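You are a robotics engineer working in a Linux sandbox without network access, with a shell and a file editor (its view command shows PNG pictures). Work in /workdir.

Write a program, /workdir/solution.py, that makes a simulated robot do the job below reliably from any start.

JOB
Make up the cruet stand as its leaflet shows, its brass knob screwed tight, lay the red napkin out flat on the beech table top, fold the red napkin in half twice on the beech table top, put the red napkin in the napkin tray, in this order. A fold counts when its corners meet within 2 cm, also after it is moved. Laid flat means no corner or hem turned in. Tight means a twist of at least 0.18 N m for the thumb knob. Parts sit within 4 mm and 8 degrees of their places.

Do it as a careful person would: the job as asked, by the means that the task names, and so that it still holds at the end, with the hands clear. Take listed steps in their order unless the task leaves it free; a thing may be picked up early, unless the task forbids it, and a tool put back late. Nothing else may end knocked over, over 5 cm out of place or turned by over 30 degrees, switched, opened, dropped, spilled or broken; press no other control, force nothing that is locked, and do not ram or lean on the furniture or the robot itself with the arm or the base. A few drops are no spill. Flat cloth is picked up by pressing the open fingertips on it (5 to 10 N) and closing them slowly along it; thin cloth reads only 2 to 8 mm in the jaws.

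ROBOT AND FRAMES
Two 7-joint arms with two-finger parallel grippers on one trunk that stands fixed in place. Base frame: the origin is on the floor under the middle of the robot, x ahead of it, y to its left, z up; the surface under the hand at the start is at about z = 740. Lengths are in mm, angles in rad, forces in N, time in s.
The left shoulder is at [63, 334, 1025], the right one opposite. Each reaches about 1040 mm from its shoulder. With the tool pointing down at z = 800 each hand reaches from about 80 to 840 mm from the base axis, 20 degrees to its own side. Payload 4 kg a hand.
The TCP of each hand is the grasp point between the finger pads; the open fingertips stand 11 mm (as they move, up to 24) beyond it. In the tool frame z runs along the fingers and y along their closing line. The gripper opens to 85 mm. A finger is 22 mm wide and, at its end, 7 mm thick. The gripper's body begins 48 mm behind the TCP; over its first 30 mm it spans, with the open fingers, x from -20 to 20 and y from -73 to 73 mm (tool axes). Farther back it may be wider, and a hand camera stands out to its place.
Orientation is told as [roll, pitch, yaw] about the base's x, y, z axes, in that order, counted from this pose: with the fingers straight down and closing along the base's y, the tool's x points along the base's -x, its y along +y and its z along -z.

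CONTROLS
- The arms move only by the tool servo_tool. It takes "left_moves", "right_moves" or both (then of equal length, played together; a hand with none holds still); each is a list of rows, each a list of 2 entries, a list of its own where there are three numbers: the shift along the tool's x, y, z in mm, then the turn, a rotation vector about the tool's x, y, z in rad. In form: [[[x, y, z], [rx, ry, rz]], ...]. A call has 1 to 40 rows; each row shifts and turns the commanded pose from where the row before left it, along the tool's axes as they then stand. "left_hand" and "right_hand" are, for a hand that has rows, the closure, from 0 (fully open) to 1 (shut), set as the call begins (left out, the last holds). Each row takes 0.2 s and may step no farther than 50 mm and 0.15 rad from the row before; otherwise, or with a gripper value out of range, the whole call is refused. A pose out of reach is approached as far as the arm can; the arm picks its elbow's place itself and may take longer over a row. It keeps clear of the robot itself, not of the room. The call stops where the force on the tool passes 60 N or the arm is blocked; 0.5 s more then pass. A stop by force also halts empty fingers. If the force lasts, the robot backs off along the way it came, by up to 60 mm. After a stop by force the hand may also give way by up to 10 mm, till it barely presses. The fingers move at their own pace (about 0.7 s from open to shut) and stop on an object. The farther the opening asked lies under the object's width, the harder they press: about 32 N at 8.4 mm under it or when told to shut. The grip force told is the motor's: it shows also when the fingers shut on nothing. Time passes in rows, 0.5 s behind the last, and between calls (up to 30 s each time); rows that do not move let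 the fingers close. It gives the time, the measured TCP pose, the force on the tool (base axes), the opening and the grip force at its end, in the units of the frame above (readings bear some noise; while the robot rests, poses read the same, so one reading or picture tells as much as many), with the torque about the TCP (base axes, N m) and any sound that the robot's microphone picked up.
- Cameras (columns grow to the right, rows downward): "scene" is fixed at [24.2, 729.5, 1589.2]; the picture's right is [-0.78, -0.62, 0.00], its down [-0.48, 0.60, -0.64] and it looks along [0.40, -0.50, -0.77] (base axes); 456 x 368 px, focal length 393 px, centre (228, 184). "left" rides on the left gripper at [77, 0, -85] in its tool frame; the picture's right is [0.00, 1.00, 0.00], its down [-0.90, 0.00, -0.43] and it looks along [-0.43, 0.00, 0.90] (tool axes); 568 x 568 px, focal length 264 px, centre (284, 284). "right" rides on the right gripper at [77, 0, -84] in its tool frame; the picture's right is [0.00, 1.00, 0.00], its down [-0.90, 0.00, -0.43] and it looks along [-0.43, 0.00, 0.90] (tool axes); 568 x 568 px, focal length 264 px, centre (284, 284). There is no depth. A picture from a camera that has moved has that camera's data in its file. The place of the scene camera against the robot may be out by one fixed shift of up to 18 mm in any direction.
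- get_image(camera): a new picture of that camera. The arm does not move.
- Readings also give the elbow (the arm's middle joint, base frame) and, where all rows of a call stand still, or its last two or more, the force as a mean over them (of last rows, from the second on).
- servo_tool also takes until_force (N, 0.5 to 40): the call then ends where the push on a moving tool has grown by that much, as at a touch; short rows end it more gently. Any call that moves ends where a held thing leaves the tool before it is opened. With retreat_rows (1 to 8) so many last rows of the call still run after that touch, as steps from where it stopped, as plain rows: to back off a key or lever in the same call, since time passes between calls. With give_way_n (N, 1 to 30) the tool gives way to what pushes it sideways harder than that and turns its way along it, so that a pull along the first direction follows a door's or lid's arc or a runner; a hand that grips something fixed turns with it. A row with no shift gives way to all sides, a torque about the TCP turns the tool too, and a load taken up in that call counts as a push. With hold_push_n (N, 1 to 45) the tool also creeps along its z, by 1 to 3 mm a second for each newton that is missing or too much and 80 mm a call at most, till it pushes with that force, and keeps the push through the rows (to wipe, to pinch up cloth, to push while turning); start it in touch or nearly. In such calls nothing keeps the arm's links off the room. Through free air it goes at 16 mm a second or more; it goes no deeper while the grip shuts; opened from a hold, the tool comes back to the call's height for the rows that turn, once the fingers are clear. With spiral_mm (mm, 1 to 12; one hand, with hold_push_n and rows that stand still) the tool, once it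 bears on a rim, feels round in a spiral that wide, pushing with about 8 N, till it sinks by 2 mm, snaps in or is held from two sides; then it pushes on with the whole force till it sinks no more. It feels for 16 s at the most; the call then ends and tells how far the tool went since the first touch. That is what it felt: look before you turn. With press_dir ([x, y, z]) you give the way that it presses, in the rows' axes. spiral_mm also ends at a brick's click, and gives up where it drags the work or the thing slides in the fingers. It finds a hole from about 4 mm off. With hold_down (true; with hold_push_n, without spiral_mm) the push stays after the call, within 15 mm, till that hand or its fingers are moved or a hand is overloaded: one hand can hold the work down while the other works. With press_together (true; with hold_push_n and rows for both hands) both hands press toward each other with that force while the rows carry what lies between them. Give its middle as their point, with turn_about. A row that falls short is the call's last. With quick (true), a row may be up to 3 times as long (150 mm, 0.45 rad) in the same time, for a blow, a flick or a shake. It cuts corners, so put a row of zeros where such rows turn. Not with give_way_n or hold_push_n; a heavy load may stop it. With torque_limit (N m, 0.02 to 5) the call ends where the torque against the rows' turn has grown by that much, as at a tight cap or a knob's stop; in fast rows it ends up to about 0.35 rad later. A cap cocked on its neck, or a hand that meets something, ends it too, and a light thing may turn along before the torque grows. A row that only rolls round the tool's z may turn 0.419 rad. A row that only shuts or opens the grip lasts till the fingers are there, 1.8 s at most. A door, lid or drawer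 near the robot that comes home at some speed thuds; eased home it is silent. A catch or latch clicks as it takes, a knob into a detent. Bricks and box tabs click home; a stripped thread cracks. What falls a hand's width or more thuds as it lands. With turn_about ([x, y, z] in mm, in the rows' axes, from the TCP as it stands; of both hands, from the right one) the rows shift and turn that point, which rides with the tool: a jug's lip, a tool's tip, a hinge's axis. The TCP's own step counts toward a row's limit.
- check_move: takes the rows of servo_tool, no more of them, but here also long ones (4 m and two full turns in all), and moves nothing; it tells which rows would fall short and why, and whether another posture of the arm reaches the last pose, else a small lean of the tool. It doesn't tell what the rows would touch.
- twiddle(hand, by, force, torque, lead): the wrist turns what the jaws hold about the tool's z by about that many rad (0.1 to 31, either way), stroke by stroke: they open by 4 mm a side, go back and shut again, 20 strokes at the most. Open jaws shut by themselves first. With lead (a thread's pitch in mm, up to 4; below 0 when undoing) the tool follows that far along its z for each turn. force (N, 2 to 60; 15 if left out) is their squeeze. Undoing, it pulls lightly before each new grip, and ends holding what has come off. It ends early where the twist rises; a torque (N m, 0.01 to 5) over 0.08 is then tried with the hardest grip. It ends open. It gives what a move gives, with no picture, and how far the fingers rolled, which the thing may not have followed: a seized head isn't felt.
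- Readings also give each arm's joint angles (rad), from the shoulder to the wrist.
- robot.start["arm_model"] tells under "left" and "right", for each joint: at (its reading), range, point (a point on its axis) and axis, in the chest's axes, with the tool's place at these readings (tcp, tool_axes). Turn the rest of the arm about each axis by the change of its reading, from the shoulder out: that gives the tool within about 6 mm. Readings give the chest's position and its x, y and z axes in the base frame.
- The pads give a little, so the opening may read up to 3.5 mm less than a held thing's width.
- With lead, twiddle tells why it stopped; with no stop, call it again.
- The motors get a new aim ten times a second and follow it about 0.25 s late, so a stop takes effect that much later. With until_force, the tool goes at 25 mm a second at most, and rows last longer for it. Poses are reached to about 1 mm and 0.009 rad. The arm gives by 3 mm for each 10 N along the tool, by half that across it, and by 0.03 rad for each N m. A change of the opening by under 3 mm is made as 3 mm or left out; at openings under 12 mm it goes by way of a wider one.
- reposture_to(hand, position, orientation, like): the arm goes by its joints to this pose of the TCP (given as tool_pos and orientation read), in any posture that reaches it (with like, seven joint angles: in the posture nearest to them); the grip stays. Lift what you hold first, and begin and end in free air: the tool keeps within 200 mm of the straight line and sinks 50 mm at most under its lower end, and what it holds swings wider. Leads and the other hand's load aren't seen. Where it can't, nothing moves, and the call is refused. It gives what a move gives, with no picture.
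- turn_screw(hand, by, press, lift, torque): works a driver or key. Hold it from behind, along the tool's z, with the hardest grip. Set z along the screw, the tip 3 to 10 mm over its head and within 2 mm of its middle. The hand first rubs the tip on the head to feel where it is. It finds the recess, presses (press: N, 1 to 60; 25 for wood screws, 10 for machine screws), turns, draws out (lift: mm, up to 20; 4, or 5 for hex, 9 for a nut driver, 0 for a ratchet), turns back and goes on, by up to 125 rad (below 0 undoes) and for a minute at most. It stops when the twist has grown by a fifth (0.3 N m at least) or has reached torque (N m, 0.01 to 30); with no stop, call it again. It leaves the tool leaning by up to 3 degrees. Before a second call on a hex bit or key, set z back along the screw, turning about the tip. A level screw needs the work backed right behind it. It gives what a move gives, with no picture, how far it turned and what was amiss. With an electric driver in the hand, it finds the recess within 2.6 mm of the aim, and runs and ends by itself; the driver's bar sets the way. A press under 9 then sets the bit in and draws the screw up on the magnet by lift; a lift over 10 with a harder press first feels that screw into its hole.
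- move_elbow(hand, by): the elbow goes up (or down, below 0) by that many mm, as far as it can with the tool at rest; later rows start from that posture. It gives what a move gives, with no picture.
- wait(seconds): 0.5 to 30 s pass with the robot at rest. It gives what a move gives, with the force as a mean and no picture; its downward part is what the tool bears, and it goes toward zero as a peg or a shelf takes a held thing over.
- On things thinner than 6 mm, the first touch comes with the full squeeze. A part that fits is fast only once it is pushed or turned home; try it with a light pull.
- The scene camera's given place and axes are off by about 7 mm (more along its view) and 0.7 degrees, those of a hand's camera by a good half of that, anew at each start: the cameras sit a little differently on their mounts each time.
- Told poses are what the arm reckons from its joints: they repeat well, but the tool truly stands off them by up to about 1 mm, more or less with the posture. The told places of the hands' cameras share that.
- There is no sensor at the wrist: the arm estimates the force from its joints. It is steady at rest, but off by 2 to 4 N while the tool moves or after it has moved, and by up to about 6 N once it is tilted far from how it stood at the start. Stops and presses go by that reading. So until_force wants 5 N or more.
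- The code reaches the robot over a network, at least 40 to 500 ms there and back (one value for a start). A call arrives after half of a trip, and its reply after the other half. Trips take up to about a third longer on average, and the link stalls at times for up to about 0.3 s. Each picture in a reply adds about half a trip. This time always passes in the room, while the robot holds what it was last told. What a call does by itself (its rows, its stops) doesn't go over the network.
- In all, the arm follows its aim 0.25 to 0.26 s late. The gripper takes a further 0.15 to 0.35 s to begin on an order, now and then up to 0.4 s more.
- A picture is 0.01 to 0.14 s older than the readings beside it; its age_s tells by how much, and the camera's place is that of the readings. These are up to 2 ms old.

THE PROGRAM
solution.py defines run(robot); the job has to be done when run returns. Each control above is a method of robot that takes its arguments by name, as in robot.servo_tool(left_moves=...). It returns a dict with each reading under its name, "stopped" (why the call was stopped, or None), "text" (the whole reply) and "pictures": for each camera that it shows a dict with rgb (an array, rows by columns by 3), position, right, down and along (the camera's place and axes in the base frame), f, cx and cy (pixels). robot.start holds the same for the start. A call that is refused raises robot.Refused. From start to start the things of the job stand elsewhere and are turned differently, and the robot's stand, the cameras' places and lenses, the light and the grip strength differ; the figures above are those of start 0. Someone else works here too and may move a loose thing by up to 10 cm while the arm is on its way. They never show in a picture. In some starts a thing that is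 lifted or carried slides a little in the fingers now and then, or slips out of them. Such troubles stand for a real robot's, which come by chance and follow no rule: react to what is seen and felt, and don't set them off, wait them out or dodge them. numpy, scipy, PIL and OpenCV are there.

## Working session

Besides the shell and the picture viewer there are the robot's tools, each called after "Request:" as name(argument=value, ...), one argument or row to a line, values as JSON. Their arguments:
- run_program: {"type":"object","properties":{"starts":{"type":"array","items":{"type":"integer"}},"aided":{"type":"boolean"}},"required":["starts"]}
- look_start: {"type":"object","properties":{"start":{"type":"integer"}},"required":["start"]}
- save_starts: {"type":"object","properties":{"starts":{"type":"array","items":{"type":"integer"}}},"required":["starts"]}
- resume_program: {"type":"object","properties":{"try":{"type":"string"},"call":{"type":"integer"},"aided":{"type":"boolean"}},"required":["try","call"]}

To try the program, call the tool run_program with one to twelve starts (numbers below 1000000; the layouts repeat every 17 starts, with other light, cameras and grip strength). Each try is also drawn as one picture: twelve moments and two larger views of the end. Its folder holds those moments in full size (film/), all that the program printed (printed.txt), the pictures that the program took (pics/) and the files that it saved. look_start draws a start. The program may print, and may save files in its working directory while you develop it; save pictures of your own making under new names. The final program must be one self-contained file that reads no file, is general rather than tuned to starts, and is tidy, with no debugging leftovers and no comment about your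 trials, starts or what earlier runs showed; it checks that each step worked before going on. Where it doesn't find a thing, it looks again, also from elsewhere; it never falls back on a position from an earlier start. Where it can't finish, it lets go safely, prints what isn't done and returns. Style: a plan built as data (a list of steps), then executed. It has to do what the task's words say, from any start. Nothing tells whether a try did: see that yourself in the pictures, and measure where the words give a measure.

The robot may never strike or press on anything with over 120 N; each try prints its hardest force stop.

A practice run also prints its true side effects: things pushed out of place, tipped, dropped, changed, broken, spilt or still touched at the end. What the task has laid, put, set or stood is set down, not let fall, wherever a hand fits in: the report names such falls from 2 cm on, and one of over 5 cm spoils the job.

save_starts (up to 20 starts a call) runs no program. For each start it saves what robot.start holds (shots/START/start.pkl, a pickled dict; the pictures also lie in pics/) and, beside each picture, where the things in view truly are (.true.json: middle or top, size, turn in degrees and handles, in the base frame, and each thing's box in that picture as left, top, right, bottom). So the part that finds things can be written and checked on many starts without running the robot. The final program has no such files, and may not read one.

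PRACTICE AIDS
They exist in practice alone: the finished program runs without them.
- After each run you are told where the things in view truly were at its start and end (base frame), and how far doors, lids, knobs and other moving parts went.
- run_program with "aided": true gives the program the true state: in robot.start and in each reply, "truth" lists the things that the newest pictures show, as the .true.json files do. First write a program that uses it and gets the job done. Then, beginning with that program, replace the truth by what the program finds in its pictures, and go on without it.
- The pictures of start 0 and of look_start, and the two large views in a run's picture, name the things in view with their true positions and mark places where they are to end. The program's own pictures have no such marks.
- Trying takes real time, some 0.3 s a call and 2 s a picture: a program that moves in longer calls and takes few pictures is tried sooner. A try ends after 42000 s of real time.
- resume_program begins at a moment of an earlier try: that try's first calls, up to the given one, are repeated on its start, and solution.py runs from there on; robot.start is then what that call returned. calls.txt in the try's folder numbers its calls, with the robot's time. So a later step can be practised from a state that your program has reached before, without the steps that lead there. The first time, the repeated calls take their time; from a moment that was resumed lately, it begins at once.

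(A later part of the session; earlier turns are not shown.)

View /workdir/v/a.png

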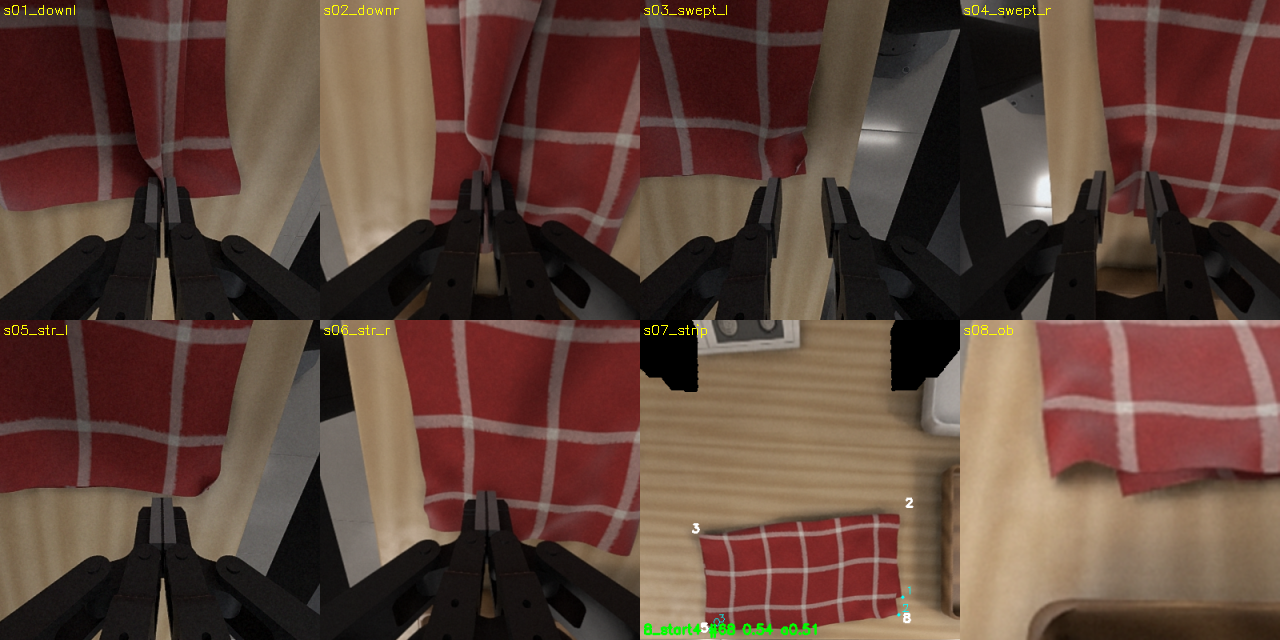

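```bash
cd /workdir && ls && wc -l src/*.py
```

```text
__pycache__
cal016.pkl
cm.sh
cr.sh
ds.py
dv.py
exp
fm.sh
gl.sh
lg.sh
lib0.py
lib1.py
m.py
mk.sh
mm.sh
mont.py
pics
pv.py
runs
sh.sh
shots
solution.py
src
start0
truth.py
v
   262 src/a_core.py
   220 src/b_vision.py
   378 src/c_things.py
    61 src/d_place.py
   494 src/e_cruet.py
    65 src/f_boxes.py
   111 src/f_cloth.py
   178 src/g_hands.py
   248 src/h_napkin.py
    55 src/y_plan.py
    38 src/z_dev.py
  2110 total
```

```bash
cd /workdir && cat src/a_core.py src/g_hands.py
```

```text
"""Cruet stand and napkin: assemble the stand, then spread, fold and stow the napkin."""
import collections
import functools
import itertools

import cv2
import numpy as np
from scipy import ndimage, optimize
from scipy.spatial.transform import Rotation

HANDS = ("left", "right")
UP = np.array([0.0, 0.0, 1.0])
TOOL_DOWN = np.diag([-1.0, 1.0, -1.0])
STILL = [[0.0, 0.0, 0.0], [0.0, 0.0, 0.0]]
FULL_OPENING = 85.0


class Failed(Exception):
    """A step did not work out; the plan may try it again."""


class OutOfReach(Failed):
    """An arm fell short of a pose."""


# ---------------------------------------------------------------- geometry

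def unit(v):
    v = np.asarray(v, float)
    return v / max(np.linalg.norm(v), 1e-9)


def turn(rotvec):
    return Rotation.from_rotvec(rotvec).as_matrix()


def rotvec_of(matrix):
    return Rotation.from_matrix(matrix).as_rotvec()


def wrap(angle):
    return (angle + np.pi) % (2 * np.pi) - np.pi


def heading(angle):
    return np.array([np.cos(angle), np.sin(angle), 0.0])


def bearing(v):
    return float(np.arctan2(v[1], v[0]))


def at(xy, z):
    return np.array([xy[0], xy[1], z], float)


def apart(a, b):
    return float(np.hypot(a[0] - b[0], a[1] - b[1]))


def down(yaw=0.0, lean=0.0, toward=None):
    """Tool axes: fingers down, camera trailing behind heading `yaw`, tips leaning `toward` a heading."""
    toward = yaw if toward is None else toward
    return turn(np.cross(heading(toward), UP) * lean) @ turn(UP * yaw) @ TOOL_DOWN


def tip_reach(opening):
    """How far the fingertips stand beyond the TCP at this opening."""
    return float(np.interp(opening, [0, 20, 36, 50, 65, 85], [24.0, 23.8, 22.5, 20.5, 17.5, 11.0]))


# ---------------------------------------------------------------- arm model

class Arm:
    """Kinematics of one arm, to foresee what it reaches and how its wrist winds up."""

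    def __init__(self, model, chest):
        self.zero = np.array(model["at"])
        self.limit = np.array(model["range"])
        self.points = np.array(model["point"]) + chest
        self.axes = np.array([unit(a) for a in model["axis"]])
        self.tcp = np.array(model["tcp"]) + chest
        self.tool = Rotation.from_matrix(np.array(model["tool_axes"]).T).as_matrix()
        self.shoulder = self.points[1]

    def forward(self, q):
        spins = turn(self.axes * (q - self.zero)[:, None])
        rot, shift, points, axes = np.eye(3), np.zeros(3), [], []
        for spin, point, axis in zip(spins, self.points, self.axes):
            points.append(rot @ point + shift)
            axes.append(rot @ axis)
            shift = shift + rot @ (point - spin @ point)
            rot = rot @ spin
        return rot @ self.tcp + shift, rot @ self.tool, np.array(points), np.array(axes)

    def follow(self, q, poses):
        """Joint angles after tracking these poses with an endless last joint, and the worst miss in mm."""
        q, worst = np.array(q, float), 0.0
        low, high = self.limit[:6, 0] + 0.05, self.limit[:6, 1] - 0.05
        low[3] = 0.25
        for position, axes in poses:
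            for _ in range(8):
                p, r, points, joints = self.forward(q)
                error = np.r_[(position - p) / 300, rotvec_of(axes @ r.T)]
                if np.linalg.norm(error) < 0.004:
                    break
                jac = np.vstack([np.cross(joints, p - points).T / 300, joints.T])
                ease = np.r_[np.clip(np.minimum(q[:6] - low, high - q[:6]) / 0.3, 0.15, 1), 1]
                step = ease * (jac.T @ np.linalg.solve(jac * ease @ jac.T + 2e-3 * np.eye(6), error))
                q += step / max(1.0, np.abs(step).max() / 0.4)
                q[:6] = np.clip(q[:6], low, high)
            worst = max(worst, 300 * np.linalg.norm(error))
        return q, worst

    def stretch(self, position, axes):
        """Share of the arm's length that it takes to put the wrist behind this pose."""
        hand = np.linalg.norm(self.tcp - self.points[5])
        length = np.linalg.norm(self.points[3] - self.points[1]) + np.linalg.norm(self.points[5] - self.points[3])
        return np.linalg.norm(position - hand * axes[:, 2] - self.shoulder) / length


# ---------------------------------------------------------------- motion

def glide(start, end, count, spin=0):
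    """Poses on the straight way from one pose to another, with `spin` more full turns of the wrist."""
    swing = rotvec_of(start[1].T @ end[1])
    return [(start[0] + (end[0] - start[0]) * t, start[1] @ turn(swing * t) @ turn(UP * 2 * np.pi * spin * t))
            for t in np.arange(1, count + 1) / count]


def rows_along(start, path):
    """The servo rows that lead from a pose through these others."""
    return [[(r.T @ (position - p)).tolist(), rotvec_of(r.T @ axes).tolist()]
            for (p, r), (position, axes) in zip([start, *path], path)]


def rows_needed(start, end, step, spin=0, swing=0.14):
    twist = rotvec_of(start[1].T @ end[1])
    angle = np.hypot(np.linalg.norm(twist[:2]), twist[2] + 2 * np.pi * spin)
    if spin:
        angle += np.linalg.norm(twist[:2])
    return int(max(1, np.ceil(np.linalg.norm(end[0] - start[0]) / step), np.ceil(angle / swing)))


class Body:
    """The robot's two hands: readings, the poses last commanded, and moves in the base frame."""

    def __init__(self, robot):
        self.robot = robot
        self.now = dict(robot.start)
        chest = np.array(self.now["chest position"], float)
        self.arms = {h: Arm(robot.start["arm_model"][h], chest) for h in HANDS}
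        self.aim = {h: self.pose(h) for h in HANDS}
        self.first_joints = {h: self.joints(h) for h in HANDS}
        self.heeds_losses = True

    def pose(self, hand):
        axes = Rotation.from_euler("xyz", self.now[hand + "_orientation"]).as_matrix() @ TOOL_DOWN
        return np.array(self.now[hand + "_tool_pos"], float), axes

    def width(self, hand):
        return self.now[hand + "_grip_width"]

    def force(self, hand):
        return np.array(self.now[hand + "_wrist_force"], float)

    def joints(self, hand):
        return np.array(self.now[hand + "_joint angles"], float)

    def call(self, control, **arguments):
        try:
            reply = getattr(self.robot, control)(**arguments)
        except self.robot.Refused as refusal:
            raise Failed(f"{control} was refused: {refusal}") from refusal
        self.now.update(reply)
        return reply

    def play(self, paths, opening=None, **options):
        """Lead the hands through these poses, one a row. Tells whether an awaited touch ended the move."""
        for hand, width in (opening or {}).items():
            options[hand + "_hand"] = float(np.clip(1 - width / FULL_OPENING, 0, 1))
        total = len(next(iter(paths.values())))
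        for first in range(0, total, 40):
            moves = {}
            for hand, path in paths.items():
                moves[hand + "_moves"] = rows_along(self.aim[hand], path[first:first + 40])
                self.aim[hand] = path[first:first + 40][-1]
            reply = self.call("servo_tool", **moves, **options)
            stopped = reply["stopped"]
            for hand in paths:
                (p, r), (aim_p, aim_r) = self.pose(hand), self.aim[hand]
                miss = max(np.linalg.norm(p - aim_p), 100 * np.linalg.norm(rotvec_of(r.T @ aim_r)))
                if stopped or miss > 2.5:
                    self.aim[hand] = (p, r)
                if miss > 10 and not stopped and any(hand in key and "out of reach" in key for key in reply):
                    raise OutOfReach(f"the {hand} hand cannot reach {np.round(aim_p)}")
            if stopped and ("spiral_mm" in options or "until_force" in options and "changed by" in stopped):
                return True
            if stopped and (self.heeds_losses or "left the tool" not in stopped):
                raise Failed(stopped)
        return False

    def reaches(self, hand, poses):
        """Ask the robot whether the hand gets through these poses from where it is."""
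        reply = self.robot.check_move(**{hand + "_moves": rows_along(self.aim[hand], poses)})
        return "fall short" not in reply["text"]

    def untangle(self, hand):
        """Bring an arm whose wrist is at its end back into its first posture, fingers down."""
        position = self.pose(hand)[0]
        self.call("reposture_to", hand=hand, position=at(position, max(position[2] + 60, 1000)).tolist(),
                  orientation=[0, 0, 0], like=self.first_joints[hand].tolist())
        self.aim[hand] = self.pose(hand)

    def foresee(self, hand, poses):
        """Joint angles and worst miss if the hand went through these poses by the short way."""
        way, last = [], self.aim[hand]
        for pose in poses:
            way += glide(last, pose, rows_needed(last, pose, 80, swing=0.35))
            last = pose
        return self.arms[hand].follow(self.joints(hand), way)

    def move(self, goals, step=45.0, swing=0.14, unwind=False, then=(), **options):
        """Move hands straight to {hand: (position, axes)}; with `unwind` the wrist may go the long way round."""
        goals = {h: (np.array(p, float), self.aim[h][1] if r is None else r) for h, (p, r) in goals.items()}
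        spins = dict.fromkeys(goals, 0)
        if unwind:
            for hand, goal in goals.items():
                joints = np.array([self.foresee(hand, [goal, *then][:n + 1])[0] for n in range(len(then) + 1)])
                winding = joints[:, 6] + 0.85 * joints[:, 4]
                middle = (winding.max() + winding.min()) / 2
                if np.abs(joints[:, 6]).max() > 2.6 and abs(middle) > np.pi + 0.2:
                    arm = self.arms[hand]
                    spins[hand] = -int(np.sign(middle) * np.sign(arm.axes[6] @ arm.tool[:, 2]))
        count = max(rows_needed(self.aim[h], g, step, spins[h], swing) for h, g in goals.items())
        return self.play({h: glide(self.aim[h], g, count, spins[h]) for h, g in goals.items()}, **options)

    def go(self, hand, position, axes=None, opening=None, **options):
        opening = None if opening is None else {hand: opening}
        return self.move({hand: (position, axes)}, opening=opening, **options)

    def shift(self, hand, by, **options):
        return self.go(hand, self.aim[hand][0] + np.array(by, float), **options)

    def jaws(self, hand, opening, rows=1, **options):
        return self.play({hand: [self.aim[hand]] * rows}, {hand: opening}, **options)

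    def leaning(self, hand, position, axes, most=0.97):
        """These axes, with the fingers leaned away from the shoulder as far as it takes to reach a position."""
        arm = self.arms[hand]
        hinge = np.cross(heading(bearing(position - arm.shoulder)), UP)
        leaned = [turn(hinge * lean) @ axes for lean in np.arange(0, 0.9, 0.04)]
        return next((r for r in leaned if arm.stretch(position, r) < most), leaned[-1])

    def settle(self, hand, position, axes, within=0.6):
        """Trim the commanded pose till the measured one is where it should be."""
        for _ in range(4):
            p, r = self.pose(hand)
            if np.linalg.norm(position - p) < within and np.linalg.norm(rotvec_of(r.T @ axes)) < 0.008:
                break
            aim_p, aim_r = self.aim[hand]
            self.go(hand, aim_p + 0.8 * (position - p), turn(0.8 * rotvec_of(axes @ r.T)) @ aim_r)


# ---------------------------------------------------------------- handling cloth

SIDES = {"left": 1, "right": -1}
AHEAD, LEFTWARD = np.eye(3)[:2]
BITE, TAB, LIFT, LEAN = 44.0, 41.0, 4.0, 0.55

# How two hands are turned against the line between them: closing along it, or across it with the cameras in or out.
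IN_LINE = {"left": np.pi / 2, "right": np.pi / 2}
CAMERAS_IN = {"left": 0.0, "right": np.pi}
CAMERAS_OUT = {"left": np.pi, "right": 0.0}


def tips_at(point, axes, opening=0.0):
    """The pose that puts the fingertips at a point."""
    return np.asarray(point, float) - axes[:, 2] * tip_reach(opening), axes


def stance(anchors, outward, axes, inner, outer, height=0.0, tilt=0.0):
    """Poses and opening that put the pads so far outward of {hand: anchor}, the outer finger raised by a tilt."""
    opening, lean = outer - inner, turn(across(outward) * -tilt)
    offset = outward * (inner + opening / 2 * np.cos(tilt)) + UP * (height + (opening / 2 + 7) * abs(np.sin(tilt)))
    return {h: tips_at(point + offset, lean @ axes[h], opening) for h, point in anchors.items()}, opening


def crosswise(points, way):
    """The direction from the right hand's point to the left one's, and the one square to it that is nearest to `way`."""
    line = unit(at(points["left"] - points["right"], 0))
    return line, across(line) * np.sign(across(line) @ way)


class ClothHands:
    """The ways in which the fingers take, carry and let go of cloth."""

    def __init__(self, place):
        self.place, self.body = place, place.body
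        self.holding, self.yaws = (), CAMERAS_IN

    def tips(self, hand):
        position, axes = self.body.pose(hand)
        return position + axes[:, 2] * tip_reach(self.body.width(hand))

    def reaching(self, hand, point, axes, opening=0.0):
        """The pose with the fingertips at a point, leaned as far as it takes to reach there."""
        axes = self.body.leaning(hand, tips_at(point, axes, opening)[0], axes, 0.985)
        return tips_at(point, axes, opening)

    def level_axes(self, hand, point, closing):
        """Tool axes that close along a level direction, leaned about it as far as it takes to reach a point."""
        arm = self.body.arms[hand]
        outward = across(closing) * np.sign(across(closing) @ (point - arm.shoulder))
        leaned = [down(bearing(outward), lean) for lean in np.arange(0, 0.8, 0.04)]
        return next((axes for axes in leaned if arm.stretch(*tips_at(point + 50 * UP, axes)) < 0.98), leaned[-1])

    def facing(self, line):
        """Tool axes for two hands on a line from the right one to the left."""
        return {hand: down(bearing(line) + yaw) for hand, yaw in self.yaws.items()}

    def check_hold(self):
        for hand in self.holding:
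            if self.body.width(hand) < 0.8:
                raise Failed(f"the napkin is not in the {hand} hand")

    def lead(self, points, axes, step=20.0, **options):
        """Move the shut fingertips of one hand or both straight to {hand: point}, keeping hold of the cloth."""
        poses = {h: self.reaching(h, p, axes[h]) for h, p in points.items()}
        for _ in range(2):
            touched = self.body.move(poses, step, **options)
            self.check_hold()
            if touched or not self.body.now["stopped"]:
                break
        return touched

    def carry(self, middle, line, span, height, step=25.0, lean=0.0, **options):
        """Bring both hands onto a line; hands one behind the other lean to their own sides."""
        splay = 0.13 * abs(line[0]) * (span < 200)
        axes = {h: turn(lean * line - [SIDES[h] * splay, 0, 0]) @ r for h, r in self.facing(line).items()}
        return self.lead({h: at(middle + s * span / 2 * line, height) for h, s in SIDES.items()}, axes, step, **options)

    def hover(self, poses, opening, cloth=None):
        """Bring the hands, from their own sides, to poses just above the cloth, if that still lies as it was seen."""
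        body, middle = self.body, np.mean([p for p, _ in poses.values()], 0)
        for hand, (position, axes) in sorted(poses.items(), reverse=True):
            self.place.travel(hand, at(position + 50 * unit(position - middle), CLEAR), axes, opening=opening)
        body.move({h: self.reaching(h, at(p, TABLE + 70), r) for h, (p, r) in poses.items()}, opening=dict.fromkeys(poses, opening))
        if cloth and not cloth.shows_in(self.place.look(max(poses)), poses[max(poses)][0]):
            raise Failed("the napkin is no longer where it was")
        body.move(poses, step=30)
        for hand, pose in poses.items():
            body.settle(hand, *pose, 1.0)

    def assume(self, poses, opening, step=45.0):
        self.body.move(poses, step, opening=dict.fromkeys(poses, opening))

    def bear(self, stances, force):
        """Press down on the cloth in the first stance, and keep pressing while the fingers go through the others."""
        body = self.body
        for (last, _), (poses, opening) in zip([stances[0], *stances], stances):
            rows = 7 if poses is last else 3
            body.play({h: [(at(p, body.aim[h][0][2] + min(p[2] - last[h][0][2], 0)), r)] * rows for h, (p, r) in poses.items()},
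                      dict.fromkeys(poses, opening), hold_push_n=force)
            body.aim.update({hand: body.pose(hand) for hand in poses})
            DEV(self, f"w{opening:.0f}", 3)

    def squeeze(self, hands):
        """Fingers that met thin cloth may rest on it lightly: ease them and shut again till they press."""
        body, self.holding = self.body, tuple(hands)
        for _ in range(3):
            light = [hand for hand in hands if body.now[hand + "_grip_force"] < 16]
            for opening in (5, 0) if light else ():
                body.play({hand: [body.aim[hand]] for hand in light}, dict.fromkeys(light, opening))
        self.check_hold()

    def pinch(self, cloth, points, closing, axes, opening=48):
        """Gather the cloth at {hand: point} between the fingertips."""
        poses, _ = stance({h: p + 8 * UP for h, p in points.items()}, closing, axes, -opening / 2, opening / 2)
        self.hover(poses, opening, cloth)
        self.bear([(poses, opening), (poses, 0)], 6.5)
        self.squeeze(poses)

    def unpinch(self):
        """Press the pinched corners on the table and open the fingers outward, which draws their ridges flat."""
        poses, self.holding = dict(self.body.aim), ()
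        DEV(self, "laid", 2)
        self.bear([({h: (p + SIDES[h] * opening / 2 * LEFTWARD, r) for h, (p, r) in poses.items()}, opening)
                   for opening in (0, 18, 36, 52)], 6)
        DEV(self, "unpinched", 2)
        self.rise(poses)

    def rise(self, hands, by=70):
        self.body.move({h: self.reaching(h, self.tips(h) + by * UP, self.body.aim[h][1], self.body.width(h)) for h in hands})

    def stroke(self, starts, ways):
        """Slide the shut fingertips over the cloth from {hand: point} by {hand: shift}."""
        body = self.body
        poses = {h: self.reaching(h, at(p, TABLE + 9), down(SIDES[h] * np.pi / 2)) for h, p in starts.items()}
        self.hover(poses, 0)
        self.bear([(poses, 0)], 5)
        body.play({h: glide(body.aim[h], (body.aim[h][0] + ways[h], body.aim[h][1]), 8) for h in poses}, hold_push_n=5)
        body.aim.update({hand: body.pose(hand) for hand in poses})
        self.rise(poses)

    def scoop(self, cloth, edges, outward, axes, layers, bite=BITE):
        """Take all layers at {hand: point of an edge}: one finger pins them, the other pushes the edge into a ridge."""
        body, edges = self.body, {h: at(p, TABLE + 7 + 2 * layers) for h, p in edges.items()}
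        stances = [stance(edges, outward, axes, -bite, w - bite, tilt=-0.75 * max(layers, 2) / (w + 7))
                   for w in np.linspace(bite + 5, 22, round((bite - 10) / 8.5))]
        self.hover(*stances[0], cloth)
        self.bear(stances, 7)
        poses, opening = stance({h: at(p, self.tips(h)[2] + LIFT) for h, p in edges.items()}, outward, axes, -bite, 22 - bite)
        for _ in range(2):
            body.move({h: (body.aim[h][0] + p - body.pose(h)[0], r) for h, (p, r) in poses.items()})
        DEV(self, "lifted", 3)
        for opening in (13, 0):
            body.move({h: (body.aim[h][0] - 4.5 * outward, None) for h in poses}, 1.5, opening=dict.fromkeys(poses, opening))
        self.squeeze(poses)

    def unhand(self, outward, level, tab):
        """Let go of an upturned edge and brush it down."""
        held, axes = {h: at(self.tips(h), level) for h in self.holding}, {h: self.body.aim[h][1] for h in self.holding}
        self.holding = ()
        for inner, height, step in ((-6, 4, 4), (4, 4, 4), (14, 11, 4), (tab - 14, 12, 5), (tab - 4, 3, 4)):
            self.assume(*stance(held, outward, axes, inner, inner + 36, height), step)
            DEV(self, f"u{inner:.0f}_{height}", 2 if height == 3 else 3)
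        self.bear([stance(held, outward, axes, inner, inner + 36)], 8)
        DEV(self, "pressed", 2)
        self.assume(*stance(held, outward, axes, inner, inner + 36, 60))

    def part(self):
        """Raise both hands off the cloth and draw each to its own side."""
        body = self.body
        here = {hand: body.aim[hand][0] for hand in HANDS}
        if apart(*here.values()) < 330:
            away = unit(at(here["left"] - here["right"], 0))
            for rise, spread in ((CLEAR + 20, 20 * away), (CLEAR + 60, 40 * away + [0, 110, 0])):
                goals = {h: at(here[h] + s * spread, max(here[h][2], rise)) for h, s in SIDES.items()}
                body.move({h: (p, body.leaning(h, p, body.aim[h][1], 0.985)) for h, p in goals.items()})
```

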